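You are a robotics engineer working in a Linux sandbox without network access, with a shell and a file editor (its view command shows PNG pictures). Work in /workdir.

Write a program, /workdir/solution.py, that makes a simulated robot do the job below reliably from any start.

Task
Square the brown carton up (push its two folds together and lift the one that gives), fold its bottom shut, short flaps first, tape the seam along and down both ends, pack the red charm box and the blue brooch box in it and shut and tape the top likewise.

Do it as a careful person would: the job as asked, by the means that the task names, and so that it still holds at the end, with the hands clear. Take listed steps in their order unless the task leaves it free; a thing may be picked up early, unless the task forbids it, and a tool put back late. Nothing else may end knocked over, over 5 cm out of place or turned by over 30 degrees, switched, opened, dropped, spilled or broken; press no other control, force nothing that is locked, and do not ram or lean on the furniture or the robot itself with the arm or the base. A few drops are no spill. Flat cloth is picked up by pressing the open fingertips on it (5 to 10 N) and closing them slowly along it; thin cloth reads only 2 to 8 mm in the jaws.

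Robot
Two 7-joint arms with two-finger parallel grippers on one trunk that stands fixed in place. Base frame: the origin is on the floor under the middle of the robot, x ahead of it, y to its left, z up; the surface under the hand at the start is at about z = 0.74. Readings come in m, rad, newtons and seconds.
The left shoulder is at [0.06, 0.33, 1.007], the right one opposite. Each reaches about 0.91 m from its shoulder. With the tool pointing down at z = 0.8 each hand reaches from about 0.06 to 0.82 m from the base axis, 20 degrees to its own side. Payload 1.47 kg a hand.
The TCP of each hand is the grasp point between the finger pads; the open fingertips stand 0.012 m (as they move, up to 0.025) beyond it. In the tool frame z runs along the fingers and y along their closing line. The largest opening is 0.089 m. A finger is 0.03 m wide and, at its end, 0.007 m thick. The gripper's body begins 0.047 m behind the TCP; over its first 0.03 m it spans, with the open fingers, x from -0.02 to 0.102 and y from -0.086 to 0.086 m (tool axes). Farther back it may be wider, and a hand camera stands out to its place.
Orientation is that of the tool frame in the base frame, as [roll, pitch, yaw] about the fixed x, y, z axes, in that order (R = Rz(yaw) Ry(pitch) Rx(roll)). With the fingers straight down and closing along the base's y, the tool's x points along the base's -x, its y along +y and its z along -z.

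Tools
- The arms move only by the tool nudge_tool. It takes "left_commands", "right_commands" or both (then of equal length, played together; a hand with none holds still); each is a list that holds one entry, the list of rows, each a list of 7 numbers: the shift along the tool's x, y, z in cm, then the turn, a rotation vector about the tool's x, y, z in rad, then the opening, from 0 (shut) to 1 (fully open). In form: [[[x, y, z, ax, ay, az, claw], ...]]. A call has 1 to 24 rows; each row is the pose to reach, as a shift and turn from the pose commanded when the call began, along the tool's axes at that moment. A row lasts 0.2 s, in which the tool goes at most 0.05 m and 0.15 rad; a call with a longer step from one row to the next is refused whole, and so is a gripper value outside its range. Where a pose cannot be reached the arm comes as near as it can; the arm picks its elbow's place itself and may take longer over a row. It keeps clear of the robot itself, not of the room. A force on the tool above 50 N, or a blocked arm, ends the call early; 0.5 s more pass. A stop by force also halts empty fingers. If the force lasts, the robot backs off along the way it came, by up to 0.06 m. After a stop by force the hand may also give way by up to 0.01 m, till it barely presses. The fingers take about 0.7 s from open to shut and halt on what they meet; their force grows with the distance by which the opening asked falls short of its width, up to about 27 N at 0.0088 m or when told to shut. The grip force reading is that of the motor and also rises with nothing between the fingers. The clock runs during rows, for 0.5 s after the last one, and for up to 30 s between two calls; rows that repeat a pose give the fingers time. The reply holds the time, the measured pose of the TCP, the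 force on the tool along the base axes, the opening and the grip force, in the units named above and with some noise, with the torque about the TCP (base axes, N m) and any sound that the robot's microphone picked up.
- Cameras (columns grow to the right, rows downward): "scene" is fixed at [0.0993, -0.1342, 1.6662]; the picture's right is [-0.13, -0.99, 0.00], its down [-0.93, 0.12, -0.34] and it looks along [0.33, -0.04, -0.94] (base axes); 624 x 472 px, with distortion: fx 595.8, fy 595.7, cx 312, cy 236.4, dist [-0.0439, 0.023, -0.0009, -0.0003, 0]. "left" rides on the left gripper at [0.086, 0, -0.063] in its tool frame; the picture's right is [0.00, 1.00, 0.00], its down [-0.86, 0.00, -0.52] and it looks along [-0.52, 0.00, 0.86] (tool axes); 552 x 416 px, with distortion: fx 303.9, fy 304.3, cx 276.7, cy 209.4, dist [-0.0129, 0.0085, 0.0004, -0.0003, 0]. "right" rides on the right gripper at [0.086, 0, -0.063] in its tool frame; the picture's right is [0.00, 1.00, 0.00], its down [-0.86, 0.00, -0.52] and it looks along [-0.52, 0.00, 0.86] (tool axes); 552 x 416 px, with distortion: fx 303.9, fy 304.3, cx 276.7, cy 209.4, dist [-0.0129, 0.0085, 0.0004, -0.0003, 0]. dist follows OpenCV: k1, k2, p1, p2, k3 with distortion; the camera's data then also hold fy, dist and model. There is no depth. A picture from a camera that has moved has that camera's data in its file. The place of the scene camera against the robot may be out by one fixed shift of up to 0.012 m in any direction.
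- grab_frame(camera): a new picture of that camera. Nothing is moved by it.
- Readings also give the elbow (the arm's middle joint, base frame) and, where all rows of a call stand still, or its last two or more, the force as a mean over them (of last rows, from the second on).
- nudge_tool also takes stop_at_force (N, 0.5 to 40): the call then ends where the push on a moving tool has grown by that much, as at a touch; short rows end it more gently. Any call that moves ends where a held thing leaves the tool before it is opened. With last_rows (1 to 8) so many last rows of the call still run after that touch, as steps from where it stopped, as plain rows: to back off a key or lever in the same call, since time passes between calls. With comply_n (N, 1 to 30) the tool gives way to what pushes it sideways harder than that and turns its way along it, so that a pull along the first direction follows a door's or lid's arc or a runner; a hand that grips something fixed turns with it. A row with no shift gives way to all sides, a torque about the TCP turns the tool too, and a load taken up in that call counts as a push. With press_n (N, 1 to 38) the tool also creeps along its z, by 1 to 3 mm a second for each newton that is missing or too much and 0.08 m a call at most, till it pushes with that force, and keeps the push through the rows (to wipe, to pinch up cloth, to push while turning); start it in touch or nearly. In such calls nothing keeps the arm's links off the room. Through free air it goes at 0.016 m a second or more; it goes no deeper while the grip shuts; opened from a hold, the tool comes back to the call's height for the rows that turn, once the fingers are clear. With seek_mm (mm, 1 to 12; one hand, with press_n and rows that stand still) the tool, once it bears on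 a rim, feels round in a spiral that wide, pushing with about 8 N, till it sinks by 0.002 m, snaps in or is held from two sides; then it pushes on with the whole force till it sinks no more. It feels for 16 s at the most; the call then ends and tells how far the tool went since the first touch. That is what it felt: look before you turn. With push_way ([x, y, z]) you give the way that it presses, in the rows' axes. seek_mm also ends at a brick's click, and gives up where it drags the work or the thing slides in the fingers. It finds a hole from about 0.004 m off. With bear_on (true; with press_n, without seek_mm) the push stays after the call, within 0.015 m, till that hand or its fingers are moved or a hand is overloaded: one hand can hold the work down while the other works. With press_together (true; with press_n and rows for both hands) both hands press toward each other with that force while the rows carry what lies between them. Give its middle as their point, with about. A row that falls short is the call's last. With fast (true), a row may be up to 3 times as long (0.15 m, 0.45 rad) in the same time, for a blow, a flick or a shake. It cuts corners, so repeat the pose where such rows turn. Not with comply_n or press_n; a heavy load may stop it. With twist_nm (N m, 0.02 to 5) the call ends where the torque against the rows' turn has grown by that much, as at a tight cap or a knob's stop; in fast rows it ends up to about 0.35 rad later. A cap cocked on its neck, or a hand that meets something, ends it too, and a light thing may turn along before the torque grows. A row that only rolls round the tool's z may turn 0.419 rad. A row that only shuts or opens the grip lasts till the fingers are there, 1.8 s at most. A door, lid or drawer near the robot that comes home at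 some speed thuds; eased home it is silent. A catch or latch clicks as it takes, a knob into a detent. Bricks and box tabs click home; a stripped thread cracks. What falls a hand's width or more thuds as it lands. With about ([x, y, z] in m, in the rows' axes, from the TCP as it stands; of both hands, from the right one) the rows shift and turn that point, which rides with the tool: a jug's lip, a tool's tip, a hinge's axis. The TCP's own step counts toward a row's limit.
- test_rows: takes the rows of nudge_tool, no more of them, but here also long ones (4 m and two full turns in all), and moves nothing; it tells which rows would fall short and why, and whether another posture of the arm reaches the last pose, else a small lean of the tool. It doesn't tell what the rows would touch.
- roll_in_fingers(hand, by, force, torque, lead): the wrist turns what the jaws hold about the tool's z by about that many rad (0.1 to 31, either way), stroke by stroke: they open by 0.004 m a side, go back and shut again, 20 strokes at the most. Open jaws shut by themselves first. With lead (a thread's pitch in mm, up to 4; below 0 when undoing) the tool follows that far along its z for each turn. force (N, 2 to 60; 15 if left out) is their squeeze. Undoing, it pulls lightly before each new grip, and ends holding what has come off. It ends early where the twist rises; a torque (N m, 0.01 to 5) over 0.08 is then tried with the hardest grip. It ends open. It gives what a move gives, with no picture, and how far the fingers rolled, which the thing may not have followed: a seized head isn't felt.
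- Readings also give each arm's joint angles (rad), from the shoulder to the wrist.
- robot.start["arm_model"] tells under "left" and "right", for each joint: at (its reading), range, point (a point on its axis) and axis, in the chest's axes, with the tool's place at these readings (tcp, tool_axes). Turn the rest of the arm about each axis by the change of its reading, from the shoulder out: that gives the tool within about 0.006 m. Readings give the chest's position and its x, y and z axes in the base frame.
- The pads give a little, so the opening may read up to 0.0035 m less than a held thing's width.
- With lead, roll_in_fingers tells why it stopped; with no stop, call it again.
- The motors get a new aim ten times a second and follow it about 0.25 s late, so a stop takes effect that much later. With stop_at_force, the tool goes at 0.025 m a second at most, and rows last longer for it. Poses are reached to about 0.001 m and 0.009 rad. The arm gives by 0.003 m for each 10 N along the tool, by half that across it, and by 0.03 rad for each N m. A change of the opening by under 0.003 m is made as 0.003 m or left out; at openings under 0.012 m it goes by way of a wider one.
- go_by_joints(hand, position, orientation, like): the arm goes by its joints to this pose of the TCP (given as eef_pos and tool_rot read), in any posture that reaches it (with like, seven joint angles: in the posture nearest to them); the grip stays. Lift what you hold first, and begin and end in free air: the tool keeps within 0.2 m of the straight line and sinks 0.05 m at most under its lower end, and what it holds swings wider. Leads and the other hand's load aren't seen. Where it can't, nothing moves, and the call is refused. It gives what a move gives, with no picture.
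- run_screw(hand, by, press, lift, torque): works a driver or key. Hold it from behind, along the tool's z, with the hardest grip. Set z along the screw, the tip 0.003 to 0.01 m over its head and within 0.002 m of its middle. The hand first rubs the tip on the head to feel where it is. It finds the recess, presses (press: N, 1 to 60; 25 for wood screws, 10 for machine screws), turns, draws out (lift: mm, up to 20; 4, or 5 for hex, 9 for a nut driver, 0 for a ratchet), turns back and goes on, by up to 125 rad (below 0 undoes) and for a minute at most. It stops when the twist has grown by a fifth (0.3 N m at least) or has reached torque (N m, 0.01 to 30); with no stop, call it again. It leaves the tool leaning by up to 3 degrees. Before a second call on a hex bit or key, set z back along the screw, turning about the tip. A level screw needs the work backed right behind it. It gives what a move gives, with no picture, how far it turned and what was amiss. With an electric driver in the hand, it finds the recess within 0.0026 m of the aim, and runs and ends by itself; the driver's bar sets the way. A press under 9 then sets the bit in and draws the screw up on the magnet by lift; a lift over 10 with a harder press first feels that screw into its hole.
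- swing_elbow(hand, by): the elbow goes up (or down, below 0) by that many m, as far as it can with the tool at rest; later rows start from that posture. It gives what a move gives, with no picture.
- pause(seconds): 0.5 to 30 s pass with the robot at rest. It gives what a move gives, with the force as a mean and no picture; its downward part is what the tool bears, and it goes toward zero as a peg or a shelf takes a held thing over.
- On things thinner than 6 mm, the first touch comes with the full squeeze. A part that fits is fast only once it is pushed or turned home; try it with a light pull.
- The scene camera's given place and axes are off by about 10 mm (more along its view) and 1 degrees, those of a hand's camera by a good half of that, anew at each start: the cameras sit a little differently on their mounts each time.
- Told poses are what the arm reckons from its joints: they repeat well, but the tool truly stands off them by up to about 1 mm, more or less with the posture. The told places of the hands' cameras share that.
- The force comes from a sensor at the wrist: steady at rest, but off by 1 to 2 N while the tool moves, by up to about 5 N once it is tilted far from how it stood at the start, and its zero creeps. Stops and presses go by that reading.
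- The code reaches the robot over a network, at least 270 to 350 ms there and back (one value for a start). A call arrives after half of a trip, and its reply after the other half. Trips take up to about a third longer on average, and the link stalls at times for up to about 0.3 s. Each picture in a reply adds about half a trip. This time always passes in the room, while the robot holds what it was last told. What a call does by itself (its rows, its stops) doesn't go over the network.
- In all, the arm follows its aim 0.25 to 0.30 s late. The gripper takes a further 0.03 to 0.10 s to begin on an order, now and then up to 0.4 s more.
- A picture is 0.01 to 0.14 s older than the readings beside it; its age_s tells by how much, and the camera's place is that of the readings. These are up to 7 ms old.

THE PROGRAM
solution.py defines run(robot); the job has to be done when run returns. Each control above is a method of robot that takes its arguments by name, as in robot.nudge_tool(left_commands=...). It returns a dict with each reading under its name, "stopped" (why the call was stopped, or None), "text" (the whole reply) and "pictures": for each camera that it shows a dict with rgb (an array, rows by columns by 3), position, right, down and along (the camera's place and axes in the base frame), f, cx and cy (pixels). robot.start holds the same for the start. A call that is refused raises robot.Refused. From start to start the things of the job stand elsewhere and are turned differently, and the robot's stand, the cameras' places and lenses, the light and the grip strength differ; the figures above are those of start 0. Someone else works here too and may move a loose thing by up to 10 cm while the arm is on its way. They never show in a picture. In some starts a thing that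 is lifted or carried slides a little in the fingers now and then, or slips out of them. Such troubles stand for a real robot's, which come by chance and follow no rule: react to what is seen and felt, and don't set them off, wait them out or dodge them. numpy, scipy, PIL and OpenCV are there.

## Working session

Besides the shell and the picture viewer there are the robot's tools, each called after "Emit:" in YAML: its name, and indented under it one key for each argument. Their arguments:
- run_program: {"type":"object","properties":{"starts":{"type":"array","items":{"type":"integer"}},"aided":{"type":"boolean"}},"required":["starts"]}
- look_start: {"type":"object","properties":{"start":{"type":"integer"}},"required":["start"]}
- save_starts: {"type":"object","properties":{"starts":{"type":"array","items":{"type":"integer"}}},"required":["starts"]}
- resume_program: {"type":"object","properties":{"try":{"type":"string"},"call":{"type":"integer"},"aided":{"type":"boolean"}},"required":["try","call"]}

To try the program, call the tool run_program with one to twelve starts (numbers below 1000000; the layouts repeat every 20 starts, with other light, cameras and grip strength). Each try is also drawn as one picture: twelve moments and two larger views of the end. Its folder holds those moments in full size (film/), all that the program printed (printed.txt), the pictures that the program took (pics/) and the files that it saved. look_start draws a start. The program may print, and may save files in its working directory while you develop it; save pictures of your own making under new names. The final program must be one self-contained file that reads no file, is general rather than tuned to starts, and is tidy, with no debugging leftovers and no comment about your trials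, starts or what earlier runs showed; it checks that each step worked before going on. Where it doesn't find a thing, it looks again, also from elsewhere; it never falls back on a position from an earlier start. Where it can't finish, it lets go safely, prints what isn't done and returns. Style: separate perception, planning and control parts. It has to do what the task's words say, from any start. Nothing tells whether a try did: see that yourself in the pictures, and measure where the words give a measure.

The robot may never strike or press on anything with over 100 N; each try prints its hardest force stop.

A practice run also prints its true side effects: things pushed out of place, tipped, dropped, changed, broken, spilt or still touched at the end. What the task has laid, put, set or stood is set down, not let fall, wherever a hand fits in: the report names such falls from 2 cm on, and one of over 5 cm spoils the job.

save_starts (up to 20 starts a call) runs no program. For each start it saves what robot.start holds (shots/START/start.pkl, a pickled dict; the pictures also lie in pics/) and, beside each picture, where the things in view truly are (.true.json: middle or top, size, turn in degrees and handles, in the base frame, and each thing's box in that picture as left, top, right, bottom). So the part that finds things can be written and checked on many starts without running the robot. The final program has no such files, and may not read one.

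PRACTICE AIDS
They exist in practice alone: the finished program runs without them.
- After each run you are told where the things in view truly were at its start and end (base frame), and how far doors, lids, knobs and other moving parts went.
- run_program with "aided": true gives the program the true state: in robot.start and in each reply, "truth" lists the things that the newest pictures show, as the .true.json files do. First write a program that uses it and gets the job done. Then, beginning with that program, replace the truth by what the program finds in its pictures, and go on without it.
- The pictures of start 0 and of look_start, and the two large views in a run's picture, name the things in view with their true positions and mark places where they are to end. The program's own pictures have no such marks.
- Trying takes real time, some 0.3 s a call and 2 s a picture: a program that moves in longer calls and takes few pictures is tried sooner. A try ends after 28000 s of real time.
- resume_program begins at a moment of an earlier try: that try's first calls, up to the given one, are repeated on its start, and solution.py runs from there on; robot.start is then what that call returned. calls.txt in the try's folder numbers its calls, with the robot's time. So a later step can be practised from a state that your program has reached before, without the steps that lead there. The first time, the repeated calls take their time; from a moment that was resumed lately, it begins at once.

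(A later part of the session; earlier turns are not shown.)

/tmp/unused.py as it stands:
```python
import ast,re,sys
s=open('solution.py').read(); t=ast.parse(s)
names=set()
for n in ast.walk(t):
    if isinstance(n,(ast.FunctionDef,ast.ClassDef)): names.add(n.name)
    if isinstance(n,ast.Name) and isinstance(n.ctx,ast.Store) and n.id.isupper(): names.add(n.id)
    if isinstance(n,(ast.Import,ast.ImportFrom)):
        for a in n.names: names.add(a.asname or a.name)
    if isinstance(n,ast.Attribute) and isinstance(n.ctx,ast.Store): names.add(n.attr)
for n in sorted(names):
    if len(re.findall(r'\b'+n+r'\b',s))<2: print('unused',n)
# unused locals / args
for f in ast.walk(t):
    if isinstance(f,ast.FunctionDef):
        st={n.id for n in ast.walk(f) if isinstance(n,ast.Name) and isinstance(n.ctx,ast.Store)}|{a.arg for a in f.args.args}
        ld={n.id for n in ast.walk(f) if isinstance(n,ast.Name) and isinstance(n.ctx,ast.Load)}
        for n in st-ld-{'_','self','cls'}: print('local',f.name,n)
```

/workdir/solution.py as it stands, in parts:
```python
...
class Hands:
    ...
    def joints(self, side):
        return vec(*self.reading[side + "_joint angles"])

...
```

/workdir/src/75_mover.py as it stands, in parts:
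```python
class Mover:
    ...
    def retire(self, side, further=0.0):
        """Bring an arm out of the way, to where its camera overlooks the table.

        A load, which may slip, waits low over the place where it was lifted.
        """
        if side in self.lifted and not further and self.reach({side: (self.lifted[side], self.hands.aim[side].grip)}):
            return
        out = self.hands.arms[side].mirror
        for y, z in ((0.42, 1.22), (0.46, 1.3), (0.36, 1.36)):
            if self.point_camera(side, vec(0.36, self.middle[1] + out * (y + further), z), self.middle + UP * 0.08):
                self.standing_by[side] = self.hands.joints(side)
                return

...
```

Emit:
resume_program:
  try: "114_start269"
  call: 408

```text
start 269: the program ran to its end; ended at 766 s after 6 calls; force stops 0; side effects: order charms is still touched; picture: runs/116_start269/film.png
truly, at the start (base frame, m): brown carton middle [0.436, -0.104, 0.742], turned -100.0 degrees; red charm box middle [0.484, 0.108, 0.755], turned -163.0 degrees; brown carton inside top [0.392, -0.096, 0.818], turned -100.0 degrees; blue brooch box middle [0.372, 0.112, 0.757], turned 60.0 degrees; brown carton back top flap middle [0.496, -0.268, 0.751], turned to 0.0 degrees (shut 90.0, open 0.0); brown carton front top flap middle [0.523, -0.12, 0.742], turned to 0.0 degrees (shut 90.0, open 0.0); brown carton back wall middle [0.409, -0.252, 0.751], turned to 178.0 degrees (shut 90.0, open 0.0); carton leaflet middle [0.764, -0.152, 0.873], turned -83.0 degrees; brown carton left top flap middle [0.525, -0.09, 0.748], turned to 0.0 degrees (shut 90.0, open 0.0); red tape gun middle [0.502, -0.469, 0.769], turned 12.0 degrees; brown carton left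 wall middle [0.441, -0.075, 0.748], turned to 2.0 degrees (shut 90.0, open 0.0); brown carton left bottom flap middle [0.357, -0.06, 0.748], turned to 0.0 degrees (shut 90.0, open 0.0); brown carton back bottom flap middle [0.321, -0.236, 0.751], turned to 0.0 degrees (shut 90.0, open 0.0); brown carton right bottom flap middle [0.32, -0.266, 0.744], turned to -0.0 degrees (shut 90.0, open 0.0); brown carton front bottom flap middle [0.348, -0.089, 0.742], turned to 0.0 degrees (shut 90.0, open 0.0)
truly, at the end (base frame, m): brown carton middle [0.421, -0.024, 0.792], turned -9.0 degrees; red charm box middle [0.483, 0.108, 0.841], turned -163.0 degrees; blue brooch box middle [0.372, 0.112, 0.757], turned 60.0 degrees; brown carton front top flap middle [0.421, -0.024, 0.881], turned to -0.3 degrees (shut 90.0, open 0.0); brown carton front bottom flap middle [0.415, -0.062, 0.742], turned to 90.2 degrees (shut 90.0, open 0.0); brown carton right top flap middle [0.517, -0.117, 0.877], turned to 0.9 degrees (shut 90.0, open 0.0); brown carton right wall middle [0.518, -0.117, 0.792], turned to 87.4 degrees (shut 90.0, open 0.0); brown carton left top flap middle [0.307, -0.084, 0.877], turned to 0.0 degrees (shut 90.0, open 0.0); brown carton left wall middle [0.307, -0.084, 0.792], turned to 87.4 degrees (shut 90.0, open 0.0); brown carton back top flap middle [0.403, -0.176, 0.881], turned to 0.7 degrees (shut 90.0, open 0.0); brown carton back wall middle [0.403, -0.177, 0.792], turned to 92.6 degrees (shut 90.0, open 0.0); carton leaflet middle [0.764, -0.152, 0.873], turned -83.0 degrees; red tape gun middle [0.504, -0.477, 0.769], turned 13.0 degrees
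truly, parts that move: brown carton back top flap turns from 90 (shut) to 0 (open) degrees: 0 at the start, 0 to 0.7 on the way, 0.7 at the end; brown carton front top flap turns from 90 (shut) to 0 (open) degrees: 0 at the start, -0.3 to 0 on the way, -0.3 at the end; brown carton back wall turns from 90 (shut) to 0 (open) degrees: 178 at the start, 92.6 to 178 on the way, 92.6 at the end; brown carton left top flap turns from 90 (shut) to 0 (open) degrees: 0 at the start, 0 to 0 on the way, 0 at the end; brown carton left wall turns from 90 (shut) to 0 (open) degrees: 2 at the start, 2 to 87.4 on the way, 87.4 at the end; brown carton left bottom flap turns from 90 (shut) to 0 (open) degrees: 0 at the start, 0 to 0 on the way, 0 at the end; brown carton back bottom flap turns from 90 (shut) to 0 (open) degrees: 0 at the start, 0 to 0 on the way, 0 at the end; brown carton right bottom flap turns from 90 (shut) to 0 (open) degrees: -0 at the start, -0 to -0 on the way, -0 at the end
lifted [-0.035  0.086  0.476  2.36   0.592  0.489 -1.328] [0.4887 0.0923 0.8663] model [0.4887218  0.09227755 0.86635963] 0.0012641119977038807
None [ 0.188 -0.124  0.192  2.22   0.471  0.829 -1.161] [0.4891 0.0957 0.9848]
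None [-0.009  0.086  0.447  2.358  0.595  0.494 -1.333] [0.4888 0.0929 0.8661] 0.039749213828703535
None [-0.007  0.086  0.447  2.358  0.595  0.494 -1.332] [0.4887 0.092  0.8662] 0.040975602497095726
None [-0.197 -0.012  0.236  2.058  0.476  0.892 -1.164] [0.5779 0.2442 1.001 ]
None [ 0.01   0.08   0.431  2.365  0.609  0.487 -1.342] [0.4882 0.0923 0.8666] 0.0678232998312527
None [ 0.01   0.082  0.431  2.363  0.609  0.487 -1.342] [0.4882 0.0924 0.8661] 0.06755738301621814
```

```bash
cd /workdir && python3 - <<'EOF'
p='src/75_mover.py'; s=open(p).read()
old='''self.hands.aim[side].grip)}):
            return
        out ='''
new='''self.hands.aim[side].grip)}):
            self.lifted[side] = self.hands.joints(side)
            return
        out ='''
assert s.count(old)==1
open(p,'w').write(s.replace(old,new))
EOF
sed -n 44,72p src/75_mover.py; awk 'length>120' src/*.py; cat src/*.py > solution.py; python3 /tmp/unused.py solution.py; cp solution.py bak/solution_117.py; cp -r src bak/src_117; tail -3 solution.py
```

```text
        return any(self.reach({side: (track.q[0], grip)}) for track in tracks[:4])

    def stands_by(self, side):
        postures = [known[side] for known in (self.standing_by, self.lifted) if side in known]
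        return any(norm(self.hands.joints(side) - q) < 0.05 for q in postures)

    def retire(self, side, further=0.0):
        """Bring an arm out of the way, to where its camera overlooks the table.

        A load, which may slip, waits low over the place where it was lifted.
        """
        if side in self.lifted and not further and self.reach({side: (self.lifted[side], self.hands.aim[side].grip)}):
            self.lifted[side] = self.hands.joints(side)
            return
        out = self.hands.arms[side].mirror
        for y, z in ((0.42, 1.22), (0.46, 1.3), (0.36, 1.36)):
            if self.point_camera(side, vec(0.36, self.middle[1] + out * (y + further), z), self.middle + UP * 0.08):
                self.standing_by[side] = self.hands.joints(side)
                return

    def stand_by(self, *sides):
        """Each arm gets two tries, for the other may be in its way at first."""
        for side in 2 * (sides or SIDES):
            if not self.stands_by(side):
                self.retire(side)
        if not all(map(self.stands_by, sides or SIDES)):
            raise Setback("an arm found no way out")

    def give_way(self, side, track):
local likely_places score

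def run(robot):
    Job(robot).do()
```

Emit:
run_program:
  starts: [269,274,275,276,277,278,280,281,282,289,290,293]

```text
start 269: the program ran to its end; ended at 1286 s after 700 calls; force stops 0; side effects: none; picture: runs/117_start269/film.png
truly, at the start (base frame, m): brown carton middle [0.436, -0.104, 0.742], turned -100.0 degrees; red charm box middle [0.484, 0.108, 0.755], turned -163.0 degrees; brown carton inside top [0.392, -0.096, 0.818], turned -100.0 degrees; blue brooch box middle [0.372, 0.112, 0.757], turned 60.0 degrees; brown carton back top flap middle [0.496, -0.268, 0.751], turned to 0.0 degrees (shut 90.0, open 0.0); brown carton front top flap middle [0.523, -0.12, 0.742], turned to 0.0 degrees (shut 90.0, open 0.0); brown carton back wall middle [0.409, -0.252, 0.751], turned to 178.0 degrees (shut 90.0, open 0.0); carton leaflet middle [0.764, -0.152, 0.873], turned -83.0 degrees; brown carton left top flap middle [0.525, -0.09, 0.748], turned to 0.0 degrees (shut 90.0, open 0.0); red tape gun middle [0.502, -0.469, 0.769], turned 12.0 degrees; brown carton left wall middle [0.441, -0.075, 0.748], turned to 2.0 degrees (shut 90.0, open 0.0); brown carton left bottom flap middle [0.357, -0.06, 0.748], turned to 0.0 degrees (shut 90.0, open 0.0); brown carton back bottom flap middle [0.321, -0.236, 0.751], turned to 0.0 degrees (shut 90.0, open 0.0); brown carton right bottom flap middle [0.32, -0.266, 0.744], turned to -0.0 degrees (shut 90.0, open 0.0); brown carton front bottom flap middle [0.348, -0.089, 0.742], turned to 0.0 degrees (shut 90.0, open 0.0)
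truly, at the end (base frame, m): brown carton middle [0.352, -0.122, 0.792], turned 42.0 degrees; brown carton left top flap middle [0.354, -0.222, 0.839], turned to 90.0 degrees (shut 90.0, open 0.0); brown carton front top flap middle [0.378, -0.15, 0.843], turned to 90.3 degrees (shut 90.0, open 0.0); brown carton right top flap middle [0.458, -0.132, 0.839], turned to 90.0 degrees (shut 90.0, open 0.0); red tape gun middle [0.501, -0.469, 0.769], turned 15.0 degrees
truly, parts that move: brown carton back top flap turns from 90 (shut) to 0 (open) degrees: 0 at the start, -1.7 to 90.3 on the way, 90.3 at the end; brown carton front top flap turns from 90 (shut) to 0 (open) degrees: 0 at the start, -2.2 to 90.7 on the way, 90.3 at the end; brown carton back wall turns from 90 (shut) to 0 (open) degrees: 178 at the start, 45 to 178 on the way, 92.6 at the end; brown carton left top flap turns from 90 (shut) to 0 (open) degrees: 0 at the start, 0 to 128 on the way, 90 at the end; brown carton left wall turns from 90 (shut) to 0 (open) degrees: 2 at the start, 2 to 135 on the way, 87.4 at the end; brown carton left bottom flap turns from 90 (shut) to 0 (open) degrees: 0 at the start, 0 to 127.8 on the way, 89.9 at the end; brown carton back bottom flap turns from 90 (shut) to 0 (open) degrees: 0 at the start, -2.3 to 90.7 on the way, 90.2 at the end; brown carton right bottom flap turns from 90 (shut) to 0 (open) degrees: -0 at the start, -0 to 128 on the way, 89.7 at the end

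start 274: the program ran to its end; ended at 1089 s after 605 calls; force stops 0; side effects: none; picture: runs/117_start274/film.png
truly, at the start (base frame, m): brown carton middle [0.512, -0.007, 0.742], turned -107.0 degrees; red charm box middle [0.601, 0.223, 0.755], turned -121.0 degrees; brown carton inside top [0.469, 0.006, 0.818], turned -107.0 degrees; blue brooch box middle [0.453, 0.224, 0.757], turned 80.0 degrees; brown carton back wall middle [0.468, -0.15, 0.751], turned to 178.0 degrees (shut 90.0, open 0.0); brown carton back bottom flap middle [0.383, -0.124, 0.751], turned to 0.0 degrees (shut 90.0, open 0.0); brown carton back top flap middle [0.553, -0.176, 0.751], turned to 0.0 degrees (shut 90.0, open 0.0); brown carton left bottom flap middle [0.44, 0.047, 0.748], turned to 0.0 degrees (shut 90.0, open 0.0); brown carton front bottom flap middle [0.427, 0.019, 0.742], turned to 0.0 degrees (shut 90.0, open 0.0); brown carton left wall middle [0.521, 0.022, 0.748], turned to 2.0 degrees (shut 90.0, open 0.0); brown carton front top flap middle [0.597, -0.032, 0.742], turned to 0.0 degrees (shut 90.0, open 0.0); brown carton left top flap middle [0.602, -0.002, 0.748], turned to 0.0 degrees (shut 90.0, open 0.0); red tape gun middle [0.529, -0.354, 0.769], turned 7.0 degrees; carton leaflet middle [0.804, -0.022, 0.873], turned -90.0 degrees
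truly, at the end (base frame, m): brown carton middle [0.423, -0.079, 0.792], turned 31.0 degrees; brown carton left top flap middle [0.406, -0.177, 0.839], turned to 90.0 degrees (shut 90.0, open 0.0); brown carton back top flap middle [0.488, -0.174, 0.843], turned to 90.3 degrees (shut 90.0, open 0.0); brown carton left wall middle [0.374, -0.199, 0.792], turned to 87.4 degrees (shut 90.0, open 0.0); brown carton front top flap middle [0.443, -0.112, 0.843], turned to 90.3 degrees (shut 90.0, open 0.0); brown carton back wall middle [0.508, -0.207, 0.792], turned to 92.6 degrees (shut 90.0, open 0.0); red tape gun middle [0.522, -0.352, 0.769], turned 8.0 degrees
truly, parts that move: brown carton back wall turns from 90 (shut) to 0 (open) degrees: 178 at the start, 45 to 178 on the way, 92.6 at the end; brown carton back bottom flap turns from 90 (shut) to 0 (open) degrees: 0 at the start, -2.3 to 90.7 on the way, 90 at the end; brown carton back top flap turns from 90 (shut) to 0 (open) degrees: 0 at the start, -0.8 to 90.3 on the way, 90.3 at the end; brown carton left bottom flap turns from 90 (shut) to 0 (open) degrees: 0 at the start, 0 to 136.8 on the way, 89.9 at the end; brown carton front bottom flap turns from 90 (shut) to 0 (open) degrees: 0 at the start, -0.1 to 90.3 on the way, 90.1 at the end; brown carton left wall turns from 90 (shut) to 0 (open) degrees: 2 at the start, 2 to 135 on the way, 87.4 at the end; brown carton front top flap turns from 90 (shut) to 0 (open) degrees: 0 at the start, -2.3 to 90.6 on the way, 90.3 at the end; brown carton left top flap turns from 90 (shut) to 0 (open) degrees: 0 at the start, 0 to 126.8 on the way, 90 at the end

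start 275: the program ran to its end; ended at 1188 s after 658 calls; force stops 0; side effects: none; picture: runs/117_start275/film.png
truly, at the start (base frame, m): brown carton middle [0.447, -0.182, 0.742], turned -95.0 degrees; red charm box middle [0.649, 0.037, 0.755], turned -127.0 degrees; brown carton inside top [0.403, -0.179, 0.818], turned -95.0 degrees; blue brooch box middle [0.405, 0.05, 0.757], turned 0.0 degrees; brown carton back bottom flap middle [0.346, -0.324, 0.751], turned to 0.0 degrees (shut 90.0, open 0.0); brown carton back wall middle [0.435, -0.332, 0.751], turned to 178.0 degrees (shut 90.0, open 0.0); brown carton front bottom flap middle [0.359, -0.175, 0.742], turned to 0.0 degrees (shut 90.0, open 0.0); brown carton left wall middle [0.45, -0.152, 0.748], turned to 2.0 degrees (shut 90.0, open 0.0); brown carton left bottom flap middle [0.365, -0.145, 0.748], turned to 0.0 degrees (shut 90.0, open 0.0); brown carton left top flap middle [0.535, -0.16, 0.748], turned to 0.0 degrees (shut 90.0, open 0.0); brown carton back top flap middle [0.523, -0.339, 0.751], turned to 0.0 degrees (shut 90.0, open 0.0); brown carton front top flap middle [0.536, -0.19, 0.742], turned to 0.0 degrees (shut 90.0, open 0.0); red tape gun middle [0.463, -0.548, 0.769], turned 4.0 degrees; carton leaflet middle [0.757, -0.269, 0.873], turned -91.0 degrees
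truly, at the end (base frame, m): brown carton middle [0.513, -0.299, 0.792], turned -153.0 degrees; red tape gun middle [0.46, -0.553, 0.769], turned 7.0 degrees; brown carton back top flap middle [0.455, -0.199, 0.843], turned to 90.3 degrees (shut 90.0, open 0.0)
truly, parts that move: brown carton back bottom flap turns from 90 (shut) to 0 (open) degrees: 0 at the start, -2.3 to 90.6 on the way, 90.1 at the end; brown carton back wall turns from 90 (shut) to 0 (open) degrees: 178 at the start, 45 to 178 on the way, 92.6 at the end; brown carton front bottom flap turns from 90 (shut) to 0 (open) degrees: 0 at the start, -1.5 to 90.3 on the way, 90.1 at the end; brown carton left wall turns from 90 (shut) to 0 (open) degrees: 2 at the start, 2 to 135 on the way, 87.4 at the end; brown carton left bottom flap turns from 90 (shut) to 0 (open) degrees: 0 at the start, 0 to 133.6 on the way, 89.7 at the end; brown carton left top flap turns from 90 (shut) to 0 (open) degrees: 0 at the start, 0 to 127.2 on the way, 90 at the end; brown carton back top flap turns from 90 (shut) to 0 (open) degrees: 0 at the start, -1.7 to 90.6 on the way, 90.3 at the end; brown carton front top flap turns from 90 (shut) to 0 (open) degrees: 0 at the start, -2.2 to 90.3 on the way, 90.2 at the end
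Could not tape the top yet: the gun did not meet the carton

start 276: the program ran to its end; ended at 1187 s after 638 calls; force stops 0; side effects: none; picture: runs/117_start276/film.png
truly, at the start (base frame, m): brown carton middle [0.481, -0.127, 0.742], turned -79.0 degrees; red charm box middle [0.568, 0.12, 0.755], turned -103.0 degrees; brown carton inside top [0.438, -0.136, 0.818], turned -79.0 degrees; blue brooch box middle [0.411, 0.075, 0.757], turned -149.0 degrees; brown carton back bottom flap middle [0.424, -0.292, 0.751], turned to 0.0 degrees (shut 90.0, open 0.0); brown carton front bottom flap middle [0.394, -0.145, 0.742], turned to 0.0 degrees (shut 90.0, open 0.0); brown carton left bottom flap middle [0.392, -0.115, 0.748], turned to 0.0 degrees (shut 90.0, open 0.0); brown carton back wall middle [0.511, -0.274, 0.751], turned to 178.0 degrees (shut 90.0, open 0.0); brown carton left wall middle [0.475, -0.098, 0.748], turned to 2.0 degrees (shut 90.0, open 0.0); brown carton back top flap middle [0.598, -0.257, 0.751], turned to 0.0 degrees (shut 90.0, open 0.0); brown carton left top flap middle [0.559, -0.081, 0.748], turned to 0.0 degrees (shut 90.0, open 0.0); brown carton front top flap middle [0.568, -0.11, 0.742], turned to 0.0 degrees (shut 90.0, open 0.0); red tape gun middle [0.533, -0.453, 0.769], turned 5.0 degrees
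truly, at the end (base frame, m): brown carton middle [0.57, 0.094, 0.792], turned -16.0 degrees; brown carton left top flap middle [0.486, 0.04, 0.839], turned to 90.0 degrees (shut 90.0, open 0.0); brown carton front top flap middle [0.559, 0.057, 0.843], turned to 90.3 degrees (shut 90.0, open 0.0); brown carton left wall middle [0.448, 0.049, 0.792], turned to 87.4 degrees (shut 90.0, open 0.0); brown carton back top flap middle [0.543, -0.019, 0.843], turned to 90.3 degrees (shut 90.0, open 0.0); brown carton right top flap middle [0.616, -0.002, 0.839], turned to 90.0 degrees (shut 90.0, open 0.0); red tape gun middle [0.525, -0.454, 0.769], turned 8.0 degrees
truly, parts that move: brown carton back bottom flap turns from 90 (shut) to 0 (open) degrees: 0 at the start, -1.3 to 90.7 on the way, 90.1 at the end; brown carton front bottom flap turns from 90 (shut) to 0 (open) degrees: 0 at the start, -2.3 to 90.3 on the way, 90.1 at the end; brown carton left bottom flap turns from 90 (shut) to 0 (open) degrees: 0 at the start, 0 to 129.7 on the way, 89.8 at the end; brown carton back wall turns from 90 (shut) to 0 (open) degrees: 178 at the start, 45 to 178 on the way, 92.6 at the end; brown carton left wall turns from 90 (shut) to 0 (open) degrees: 2 at the start, 2 to 135 on the way, 87.4 at the end; brown carton back top flap turns from 90 (shut) to 0 (open) degrees: 0 at the start, -1.8 to 90.7 on the way, 90.3 at the end; brown carton left top flap turns from 90 (shut) to 0 (open) degrees: 0 at the start, 0 to 127.6 on the way, 90 at the end; brown carton front top flap turns from 90 (shut) to 0 (open) degrees: 0 at the start, -2.3 to 90.3 on the way, 90.3 at the end

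start 277: the program ran to its end; ended at 1196 s after 658 calls; force stops 0; side effects: none; picture: runs/117_start277/film.png
truly, at the start (base frame, m): brown carton middle [0.419, -0.04, 0.742], turned -88.0 degrees; red charm box middle [0.576, 0.195, 0.755], turned -24.0 degrees; brown carton inside top [0.374, -0.041, 0.818], turned -88.0 degrees; blue brooch box middle [0.42, 0.144, 0.757], turned 123.0 degrees; brown carton back wall middle [0.423, -0.189, 0.751], turned to 178.0 degrees (shut 90.0, open 0.0); brown carton back top flap middle [0.512, -0.187, 0.751], turned to 0.0 degrees (shut 90.0, open 0.0); brown carton left wall middle [0.418, -0.01, 0.748], turned to 2.0 degrees (shut 90.0, open 0.0); brown carton front top flap middle [0.507, -0.037, 0.742], turned to 0.0 degrees (shut 90.0, open 0.0); brown carton left top flap middle [0.503, -0.007, 0.748], turned to 0.0 degrees (shut 90.0, open 0.0); brown carton back bottom flap middle [0.334, -0.192, 0.751], turned to 0.0 degrees (shut 90.0, open 0.0); brown carton front bottom flap middle [0.33, -0.042, 0.742], turned to 0.0 degrees (shut 90.0, open 0.0); brown carton left bottom flap middle [0.333, -0.012, 0.748], turned to 0.0 degrees (shut 90.0, open 0.0); red tape gun middle [0.503, -0.403, 0.769], turned 0.0 degrees; carton leaflet middle [0.8, -0.066, 0.873], turned -93.0 degrees
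truly, at the end (base frame, m): brown carton middle [0.508, -0.22, 0.792], turned -149.0 degrees; brown carton right top flap middle [0.406, -0.19, 0.839], turned to 90.0 degrees (shut 90.0, open 0.0); brown carton front top flap middle [0.488, -0.187, 0.843], turned to 90.3 degrees (shut 90.0, open 0.0); red tape gun middle [0.499, -0.405, 0.769], turned 3.0 degrees; brown carton right wall middle [0.374, -0.211, 0.792], turned to 87.4 degrees (shut 90.0, open 0.0)
truly, parts that move: brown carton back wall turns from 90 (shut) to 0 (open) degrees: 178 at the start, 45 to 178 on the way, 92.6 at the end; brown carton back top flap turns from 90 (shut) to 0 (open) degrees: 0 at the start, 0 to 90.6 on the way, 90.3 at the end; brown carton left wall turns from 90 (shut) to 0 (open) degrees: 2 at the start, 2 to 135 on the way, 87.4 at the end; brown carton front top flap turns from 90 (shut) to 0 (open) degrees: 0 at the start, -2.2 to 90.3 on the way, 90.3 at the end; brown carton left top flap turns from 90 (shut) to 0 (open) degrees: 0 at the start, 0 to 127.7 on the way, 90 at the end; brown carton back bottom flap turns from 90 (shut) to 0 (open) degrees: 0 at the start, -0.5 to 90.3 on the way, 90.1 at the end; brown carton front bottom flap turns from 90 (shut) to 0 (open) degrees: 0 at the start, -2.3 to 90.7 on the way, 90 at the end; brown carton left bottom flap turns from 90 (shut) to 0 (open) degrees: 0 at the start, 0 to 128.9 on the way, 89.7 at the end

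start 278: the program ran to its end; ended at 1218 s after 649 calls; force stops 0; side effects: none; picture: runs/117_start278/film.png
truly, at the start (base frame, m): brown carton middle [0.56, -0.093, 0.742], turned -97.0 degrees; red charm box middle [0.704, 0.07, 0.755], turned 66.0 degrees; brown carton inside top [0.516, -0.088, 0.818], turned -97.0 degrees; blue brooch box middle [0.557, 0.104, 0.757], turned -14.0 degrees; brown carton back bottom flap middle [0.454, -0.231, 0.751], turned to 0.0 degrees (shut 90.0, open 0.0); brown carton back wall middle [0.542, -0.242, 0.751], turned to 178.0 degrees (shut 90.0, open 0.0); brown carton front bottom flap middle [0.472, -0.082, 0.742], turned to 0.0 degrees (shut 90.0, open 0.0); brown carton left bottom flap middle [0.479, -0.053, 0.748], turned to 0.0 degrees (shut 90.0, open 0.0); brown carton left wall middle [0.564, -0.063, 0.748], turned to 2.0 degrees (shut 90.0, open 0.0); brown carton back top flap middle [0.63, -0.252, 0.751], turned to 0.0 degrees (shut 90.0, open 0.0); red tape gun middle [0.55, -0.457, 0.769], turned -2.0 degrees; brown carton left top flap middle [0.648, -0.073, 0.748], turned to 0.0 degrees (shut 90.0, open 0.0); brown carton front top flap middle [0.648, -0.104, 0.742], turned to 0.0 degrees (shut 90.0, open 0.0)
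truly, at the end (base frame, m): brown carton middle [0.536, -0.058, 0.792], turned 163.0 degrees; brown carton right top flap middle [0.489, 0.038, 0.839], turned to 90.0 degrees (shut 90.0, open 0.0); brown carton back top flap middle [0.563, 0.055, 0.843], turned to 90.3 degrees (shut 90.0, open 0.0); brown carton right wall middle [0.453, 0.048, 0.792], turned to 87.4 degrees (shut 90.0, open 0.0); brown carton front top flap middle [0.547, -0.021, 0.843], turned to 90.3 degrees (shut 90.0, open 0.0); brown carton back wall middle [0.574, 0.091, 0.792], turned to 92.6 degrees (shut 90.0, open 0.0); brown carton left top flap middle [0.62, -0.004, 0.839], turned to 90.0 degrees (shut 90.0, open 0.0)
truly, parts that move: brown carton back bottom flap turns from 90 (shut) to 0 (open) degrees: 0 at the start, -0.2 to 90.5 on the way, 90.1 at the end; brown carton back wall turns from 90 (shut) to 0 (open) degrees: 178 at the start, 45 to 178 on the way, 92.6 at the end; brown carton front bottom flap turns from 90 (shut) to 0 (open) degrees: 0 at the start, -2.4 to 90.3 on the way, 90.1 at the end; brown carton left bottom flap turns from 90 (shut) to 0 (open) degrees: 0 at the start, 0 to 125.1 on the way, 89.7 at the end; brown carton left wall turns from 90 (shut) to 0 (open) degrees: 2 at the start, 2 to 135 on the way, 87.4 at the end; brown carton back top flap turns from 90 (shut) to 0 (open) degrees: 0 at the start, -0.1 to 90.3 on the way, 90.3 at the end; brown carton left top flap turns from 90 (shut) to 0 (open) degrees: 0 at the start, 0 to 128.6 on the way, 90 at the end; brown carton front top flap turns from 90 (shut) to 0 (open) degrees: 0 at the start, -2.3 to 90.7 on the way, 90.3 at the end

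start 280: the program ran to its end; ended at 1309 s after 729 calls; force stops 0; side effects: none; picture: runs/117_start280/film.png
truly, at the start (base frame, m): brown carton middle [0.413, -0.212, 0.742], turned -109.0 degrees; red charm box middle [0.511, 0.015, 0.755], turned 173.0 degrees; brown carton inside top [0.371, -0.198, 0.818], turned -109.0 degrees; blue brooch box middle [0.338, -0.003, 0.757], turned 3.0 degrees; brown carton back top flap middle [0.449, -0.383, 0.751], turned to 0.0 degrees (shut 90.0, open 0.0); brown carton back wall middle [0.365, -0.354, 0.751], turned to 178.0 degrees (shut 90.0, open 0.0); brown carton front top flap middle [0.497, -0.241, 0.742], turned to 0.0 degrees (shut 90.0, open 0.0); brown carton left top flap middle [0.503, -0.211, 0.748], turned to 0.0 degrees (shut 90.0, open 0.0); carton leaflet middle [0.668, -0.22, 0.873], turned -88.0 degrees; brown carton back bottom flap middle [0.281, -0.326, 0.751], turned to 0.0 degrees (shut 90.0, open 0.0); brown carton left wall middle [0.423, -0.184, 0.748], turned to 2.0 degrees (shut 90.0, open 0.0); red tape gun middle [0.385, -0.55, 0.769], turned 1.0 degrees; brown carton left bottom flap middle [0.342, -0.156, 0.748], turned to 0.0 degrees (shut 90.0, open 0.0); brown carton front bottom flap middle [0.329, -0.184, 0.742], turned to 0.0 degrees (shut 90.0, open 0.0)
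truly, at the end (base frame, m): brown carton middle [0.292, -0.11, 0.792], turned 50.0 degrees; brown carton right top flap middle [0.397, -0.106, 0.839], turned to 90.0 degrees (shut 90.0, open 0.0); brown carton front top flap middle [0.321, -0.135, 0.843], turned to 90.3 degrees (shut 90.0, open 0.0); brown carton back top flap middle [0.383, -0.181, 0.843], turned to 90.3 degrees (shut 90.0, open 0.0); red tape gun middle [0.383, -0.551, 0.769], turned 4.0 degrees; brown carton right wall middle [0.421, -0.077, 0.792], turned to 88.0 degrees (shut 90.0, open 0.0); brown carton left top flap middle [0.306, -0.209, 0.839], turned to 90.0 degrees (shut 90.0, open 0.0)
truly, parts that move: brown carton back top flap turns from 90 (shut) to 0 (open) degrees: 0 at the start, -0.1 to 90.3 on the way, 90.3 at the end; brown carton back wall turns from 90 (shut) to 0 (open) degrees: 178 at the start, 45 to 178 on the way, 92 at the end; brown carton front top flap turns from 90 (shut) to 0 (open) degrees: 0 at the start, -2.3 to 90.8 on the way, 90.3 at the end; brown carton left top flap turns from 90 (shut) to 0 (open) degrees: 0 at the start, 0 to 128.1 on the way, 90 at the end; brown carton back bottom flap turns from 90 (shut) to 0 (open) degrees: 0 at the start, -2.2 to 90.3 on the way, 90.1 at the end; brown carton left wall turns from 90 (shut) to 0 (open) degrees: 2 at the start, 2 to 135 on the way, 88 at the end; brown carton left bottom flap turns from 90 (shut) to 0 (open) degrees: 0 at the start, 0 to 128.5 on the way, 89.8 at the end; brown carton front bottom flap turns from 90 (shut) to 0 (open) degrees: 0 at the start, -0.6 to 90.7 on the way, 90.1 at the end
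Could not tape the bottom yet: the gun did not meet the carton

start 281: the program ran to its end; ended at 1277 s after 722 calls; force stops 0; side effects: none; picture: runs/117_start281/film.png
truly, at the start (base frame, m): brown carton middle [0.572, -0.11, 0.742], turned -91.0 degrees; red charm box middle [0.637, 0.117, 0.755], turned 106.0 degrees; brown carton inside top [0.528, -0.11, 0.818], turned -91.0 degrees; blue brooch box middle [0.495, 0.1, 0.757], turned -98.0 degrees; brown carton left bottom flap middle [0.488, -0.079, 0.748], turned to 0.0 degrees (shut 90.0, open 0.0); brown carton back bottom flap middle [0.48, -0.258, 0.751], turned to 0.0 degrees (shut 90.0, open 0.0); brown carton left wall middle [0.573, -0.08, 0.748], turned to 2.0 degrees (shut 90.0, open 0.0); brown carton front bottom flap middle [0.483, -0.109, 0.742], turned to 0.0 degrees (shut 90.0, open 0.0); brown carton back wall middle [0.569, -0.26, 0.751], turned to 178.0 degrees (shut 90.0, open 0.0); brown carton left top flap middle [0.658, -0.082, 0.748], turned to 0.0 degrees (shut 90.0, open 0.0); brown carton front top flap middle [0.661, -0.112, 0.742], turned to 0.0 degrees (shut 90.0, open 0.0); brown carton back top flap middle [0.658, -0.262, 0.751], turned to 0.0 degrees (shut 90.0, open 0.0)
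truly, at the end (base frame, m): brown carton middle [0.57, -0.193, 0.792], turned 155.0 degrees; brown carton right top flap middle [0.537, -0.091, 0.839], turned to 90.0 degrees (shut 90.0, open 0.0); brown carton back top flap middle [0.612, -0.085, 0.843], turned to 90.3 degrees (shut 90.0, open 0.0)
truly, parts that move: brown carton left bottom flap turns from 90 (shut) to 0 (open) degrees: 0 at the start, 0 to 138.2 on the way, 89.7 at the end; brown carton back bottom flap turns from 90 (shut) to 0 (open) degrees: 0 at the start, 0 to 90.7 on the way, 90.1 at the end; brown carton left wall turns from 90 (shut) to 0 (open) degrees: 2 at the start, 2 to 135 on the way, 87.4 at the end; brown carton front bottom flap turns from 90 (shut) to 0 (open) degrees: 0 at the start, -2.3 to 90.3 on the way, 90.1 at the end; brown carton back wall turns from 90 (shut) to 0 (open) degrees: 178 at the start, 45 to 178 on the way, 92.6 at the end; brown carton left top flap turns from 90 (shut) to 0 (open) degrees: 0 at the start, 0 to 128.6 on the way, 90 at the end; brown carton front top flap turns from 90 (shut) to 0 (open) degrees: 0 at the start, -2.2 to 90.3 on the way, 90.3 at the end; brown carton back top flap turns from 90 (shut) to 0 (open) degrees: 0 at the start, -0.8 to 90.7 on the way, 90.3 at the end
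Could not pack the blue box yet: the left arm did not get through: stopped (left hand): the held thing left the tool; the commanded pose is now the measured one

start 282: the program ran to its end; ended at 1201 s after 675 calls; force stops 0; side effects: none; picture: runs/117_start282/film.png
truly, at the start (base frame, m): brown carton middle [0.363, -0.117, 0.742], turned -71.0 degrees; red charm box middle [0.615, 0.036, 0.755], turned 85.0 degrees; brown carton inside top [0.321, -0.131, 0.818], turned -71.0 degrees; blue brooch box middle [0.484, 0.072, 0.757], turned -131.0 degrees; brown carton left top flap middle [0.434, -0.061, 0.748], turned to 0.0 degrees (shut 90.0, open 0.0); brown carton back wall middle [0.412, -0.259, 0.751], turned to 178.0 degrees (shut 90.0, open 0.0); brown carton front top flap middle [0.447, -0.088, 0.742], turned to 0.0 degrees (shut 90.0, open 0.0); brown carton back top flap middle [0.496, -0.23, 0.751], turned to 0.0 degrees (shut 90.0, open 0.0); brown carton back bottom flap middle [0.327, -0.287, 0.751], turned to 0.0 degrees (shut 90.0, open 0.0); brown carton left wall middle [0.354, -0.088, 0.748], turned to 2.0 degrees (shut 90.0, open 0.0); brown carton front bottom flap middle [0.279, -0.145, 0.742], turned to 0.0 degrees (shut 90.0, open 0.0); brown carton left bottom flap middle [0.273, -0.116, 0.748], turned to 0.0 degrees (shut 90.0, open 0.0); carton leaflet middle [0.713, -0.245, 0.873], turned -94.0 degrees; red tape gun middle [0.389, -0.503, 0.769], turned -1.0 degrees
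truly, at the end (base frame, m): brown carton middle [0.342, -0.099, 0.792], turned 44.0 degrees; brown carton front top flap middle [0.368, -0.126, 0.843], turned to 90.3 degrees (shut 90.0, open 0.0); brown carton right top flap middle [0.448, -0.106, 0.839], turned to 90.0 degrees (shut 90.0, open 0.0); red tape gun middle [0.387, -0.502, 0.769], turned 0.0 degrees; brown carton right wall middle [0.474, -0.078, 0.792], turned to 87.4 degrees (shut 90.0, open 0.0); brown carton back top flap middle [0.426, -0.178, 0.843], turned to 90.3 degrees (shut 90.0, open 0.0)
truly, parts that move: brown carton left top flap turns from 90 (shut) to 0 (open) degrees: 0 at the start, 0 to 128.8 on the way, 90 at the end; brown carton back wall turns from 90 (shut) to 0 (open) degrees: 178 at the start, 45 to 178 on the way, 92.6 at the end; brown carton front top flap turns from 90 (shut) to 0 (open) degrees: 0 at the start, -2.1 to 90.7 on the way, 90.3 at the end; brown carton back top flap turns from 90 (shut) to 0 (open) degrees: 0 at the start, -2.2 to 90.3 on the way, 90.3 at the end; brown carton back bottom flap turns from 90 (shut) to 0 (open) degrees: 0 at the start, -2.3 to 90.3 on the way, 90 at the end; brown carton left wall turns from 90 (shut) to 0 (open) degrees: 2 at the start, 2 to 135 on the way, 87.4 at the end; brown carton front bottom flap turns from 90 (shut) to 0 (open) degrees: 0 at the start, 0 to 90.7 on the way, 90.2 at the end; brown carton left bottom flap turns from 90 (shut) to 0 (open) degrees: 0 at the start, 0 to 138.3 on the way, 89.9 at the end
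Could not pack the blue box yet: stopped in row 8 (left hand): the held thing left the tool; the commanded pose is now the measured one
Could not pack the blue box yet: stopped in row 5 (left hand): the held thing left the tool; the commanded pose is now the measured one

start 289: the program ran to its end; ended at 1261 s after 658 calls; force stops 0; side effects: none; picture: runs/117_start289/film.png
truly, at the start (base frame, m): brown carton middle [0.436, -0.104, 0.742], turned -100.0 degrees; red charm box middle [0.484, 0.108, 0.755], turned -163.0 degrees; brown carton inside top [0.392, -0.096, 0.818], turned -100.0 degrees; blue brooch box middle [0.372, 0.112, 0.757], turned 60.0 degrees; brown carton back top flap middle [0.496, -0.268, 0.751], turned to 0.0 degrees (shut 90.0, open 0.0); brown carton back wall middle [0.409, -0.252, 0.751], turned to 178.0 degrees (shut 90.0, open 0.0); red tape gun middle [0.502, -0.469, 0.769], turned 12.0 degrees; brown carton front top flap middle [0.523, -0.12, 0.742], turned to 0.0 degrees (shut 90.0, open 0.0); brown carton back bottom flap middle [0.321, -0.236, 0.751], turned to 0.0 degrees (shut 90.0, open 0.0); brown carton left top flap middle [0.525, -0.09, 0.748], turned to 0.0 degrees (shut 90.0, open 0.0); carton leaflet middle [0.764, -0.152, 0.873], turned -83.0 degrees; brown carton left wall middle [0.441, -0.075, 0.748], turned to 2.0 degrees (shut 90.0, open 0.0); brown carton left bottom flap middle [0.357, -0.06, 0.748], turned to 0.0 degrees (shut 90.0, open 0.0); brown carton front bottom flap middle [0.348, -0.089, 0.742], turned to 0.0 degrees (shut 90.0, open 0.0)
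truly, at the end (base frame, m): brown carton middle [0.446, -0.148, 0.792], turned -127.0 degrees; brown carton left top flap middle [0.426, -0.051, 0.839], turned to 89.9 degrees (shut 90.0, open 0.0); brown carton back top flap middle [0.35, -0.084, 0.843], turned to 90.2 degrees (shut 90.0, open 0.0); brown carton left wall middle [0.447, -0.019, 0.792], turned to 87.4 degrees (shut 90.0, open 0.0); brown carton front top flap middle [0.416, -0.125, 0.843], turned to 90.2 degrees (shut 90.0, open 0.0); brown carton back wall middle [0.32, -0.061, 0.792], turned to 92.6 degrees (shut 90.0, open 0.0); red tape gun middle [0.499, -0.474, 0.769], turned 15.0 degrees
truly, parts that move: brown carton back top flap turns from 90 (shut) to 0 (open) degrees: 0 at the start, -0.1 to 90.7 on the way, 90.2 at the end; brown carton back wall turns from 90 (shut) to 0 (open) degrees: 178 at the start, 45 to 178 on the way, 92.6 at the end; brown carton front top flap turns from 90 (shut) to 0 (open) degrees: 0 at the start, -2.2 to 90.3 on the way, 90.2 at the end; brown carton back bottom flap turns from 90 (shut) to 0 (open) degrees: 0 at the start, -2.9 to 90.3 on the way, 90.1 at the end; brown carton left top flap turns from 90 (shut) to 0 (open) degrees: 0 at the start, 0 to 128.2 on the way, 89.9 at the end; brown carton left wall turns from 90 (shut) to 0 (open) degrees: 2 at the start, 2 to 135 on the way, 87.4 at the end; brown carton left bottom flap turns from 90 (shut) to 0 (open) degrees: 0 at the start, 0 to 126.4 on the way, 89.7 at the end; brown carton front bottom flap turns from 90 (shut) to 0 (open) degrees: 0 at the start, -0.9 to 90.7 on the way, 90.1 at the end

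start 290: the program ran to its end; ended at 1137 s after 631 calls; force stops 0; side effects: none; picture: runs/117_start290/film.png
truly, at the start (base frame, m): brown carton middle [0.574, -0.146, 0.742], turned -86.0 degrees; red charm box middle [0.607, 0.099, 0.755], turned -118.0 degrees; brown carton inside top [0.53, -0.149, 0.818], turned -86.0 degrees; blue brooch box middle [0.48, 0.111, 0.757], turned -8.0 degrees; brown carton back bottom flap middle [0.498, -0.302, 0.751], turned to 0.0 degrees (shut 90.0, open 0.0); brown carton back wall middle [0.586, -0.295, 0.751], turned to 178.0 degrees (shut 90.0, open 0.0); brown carton front bottom flap middle [0.486, -0.153, 0.742], turned to 0.0 degrees (shut 90.0, open 0.0); red tape gun middle [0.559, -0.473, 0.769], turned 6.0 degrees; brown carton left bottom flap middle [0.487, -0.122, 0.748], turned to 0.0 degrees (shut 90.0, open 0.0); brown carton back top flap middle [0.675, -0.288, 0.751], turned to 0.0 degrees (shut 90.0, open 0.0); brown carton left wall middle [0.572, -0.116, 0.748], turned to 2.0 degrees (shut 90.0, open 0.0); brown carton front top flap middle [0.663, -0.139, 0.742], turned to 0.0 degrees (shut 90.0, open 0.0); brown carton left top flap middle [0.657, -0.109, 0.748], turned to 0.0 degrees (shut 90.0, open 0.0); carton leaflet middle [0.821, -0.101, 0.873], turned -91.0 degrees
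truly, at the end (base frame, m): brown carton middle [0.517, -0.31, 0.792], turned -157.0 degrees; brown carton right top flap middle [0.42, -0.267, 0.839], turned to 90.0 degrees (shut 90.0, open 0.0); brown carton front top flap middle [0.502, -0.275, 0.843], turned to 90.3 degrees (shut 90.0, open 0.0); brown carton right wall middle [0.385, -0.283, 0.792], turned to 87.4 degrees (shut 90.0, open 0.0)
truly, parts that move: brown carton back bottom flap turns from 90 (shut) to 0 (open) degrees: 0 at the start, -0.8 to 90.7 on the way, 90.1 at the end; brown carton back wall turns from 90 (shut) to 0 (open) degrees: 178 at the start, 45 to 178 on the way, 92.6 at the end; brown carton front bottom flap turns from 90 (shut) to 0 (open) degrees: 0 at the start, -2.3 to 90.3 on the way, 90 at the end; brown carton left bottom flap turns from 90 (shut) to 0 (open) degrees: 0 at the start, 0 to 128.5 on the way, 89.7 at the end; brown carton back top flap turns from 90 (shut) to 0 (open) degrees: 0 at the start, -0.6 to 90.3 on the way, 90.3 at the end; brown carton left wall turns from 90 (shut) to 0 (open) degrees: 2 at the start, 2 to 135 on the way, 87.4 at the end; brown carton front top flap turns from 90 (shut) to 0 (open) degrees: 0 at the start, -1.8 to 90.3 on the way, 90.3 at the end; brown carton left top flap turns from 90 (shut) to 0 (open) degrees: 0 at the start, 0 to 127 on the way, 90 at the end

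start 293: the program ran to its end; ended at 1148 s after 643 calls; force stops 0; side effects: none; picture: runs/117_start293/film.png
truly, at the start (base frame, m): brown carton middle [0.456, -0.121, 0.742], turned -80.0 degrees; red charm box middle [0.556, 0.121, 0.755], turned 121.0 degrees; brown carton inside top [0.412, -0.129, 0.818], turned -80.0 degrees; blue brooch box middle [0.359, 0.096, 0.757], turned 169.0 degrees; brown carton back top flap middle [0.57, -0.253, 0.751], turned to 0.0 degrees (shut 90.0, open 0.0); brown carton back wall middle [0.482, -0.269, 0.751], turned to 178.0 degrees (shut 90.0, open 0.0); carton leaflet middle [0.752, -0.096, 0.873], turned -88.0 degrees; brown carton front top flap middle [0.543, -0.106, 0.742], turned to 0.0 degrees (shut 90.0, open 0.0); brown carton left top flap middle [0.534, -0.077, 0.748], turned to 0.0 degrees (shut 90.0, open 0.0); brown carton back bottom flap middle [0.395, -0.285, 0.751], turned to 0.0 degrees (shut 90.0, open 0.0); red tape gun middle [0.468, -0.461, 0.769], turned 3.0 degrees; brown carton left wall middle [0.45, -0.092, 0.748], turned to 2.0 degrees (shut 90.0, open 0.0); brown carton front bottom flap middle [0.368, -0.137, 0.742], turned to 0.0 degrees (shut 90.0, open 0.0); brown carton left bottom flap middle [0.367, -0.107, 0.748], turned to 0.0 degrees (shut 90.0, open 0.0)
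truly, at the end (base frame, m): brown carton middle [0.435, -0.095, 0.792], turned 33.0 degrees; red tape gun middle [0.463, -0.462, 0.769], turned 5.0 degrees; brown carton front top flap middle [0.456, -0.127, 0.843], turned to 90.3 degrees (shut 90.0, open 0.0)
truly, parts that move: brown carton back top flap turns from 90 (shut) to 0 (open) degrees: 0 at the start, -0.1 to 90.3 on the way, 90.2 at the end; brown carton back wall turns from 90 (shut) to 0 (open) degrees: 178 at the start, 45 to 178 on the way, 92.6 at the end; brown carton front top flap turns from 90 (shut) to 0 (open) degrees: 0 at the start, -2.3 to 90.7 on the way, 90.3 at the end; brown carton left top flap turns from 90 (shut) to 0 (open) degrees: 0 at the start, 0 to 128.5 on the way, 90 at the end; brown carton back bottom flap turns from 90 (shut) to 0 (open) degrees: 0 at the start, -2.3 to 90.3 on the way, 90.1 at the end; brown carton left wall turns from 90 (shut) to 0 (open) degrees: 2 at the start, 2 to 135 on the way, 87.4 at the end; brown carton front bottom flap turns from 90 (shut) to 0 (open) degrees: 0 at the start, -0.2 to 90.7 on the way, 90.1 at the end; brown carton left bottom flap turns from 90 (shut) to 0 (open) degrees: 0 at the start, 0 to 128.6 on the way, 89.8 at the end
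```

```bash
cd /workdir && cmp solution.py bak/solution_117.py && echo same; python3 dev/proof.py 117 proof117; for d in runs/117_*; do echo $d; cat $d/printed.txt; done
```

```text
same
runs/117_start269
runs/117_start274
runs/117_start275
Could not tape the top yet: the gun did not meet the carton
runs/117_start276
runs/117_start277
runs/117_start278
runs/117_start280
Could not tape the bottom yet: the gun did not meet the carton
runs/117_start281
Could not pack the blue box yet: the left arm did not get through: stopped (left hand): the held thing left the tool; the commanded pose is now the measured one
runs/117_start282
Could not pack the blue box yet: stopped in row 8 (left hand): the held thing left the tool; the commanded pose is now the measured one
Could not pack the blue box yet: stopped in row 5 (left hand): the held thing left the tool; the commanded pose is now the measured one
runs/117_start289
runs/117_start290
runs/117_start293
```

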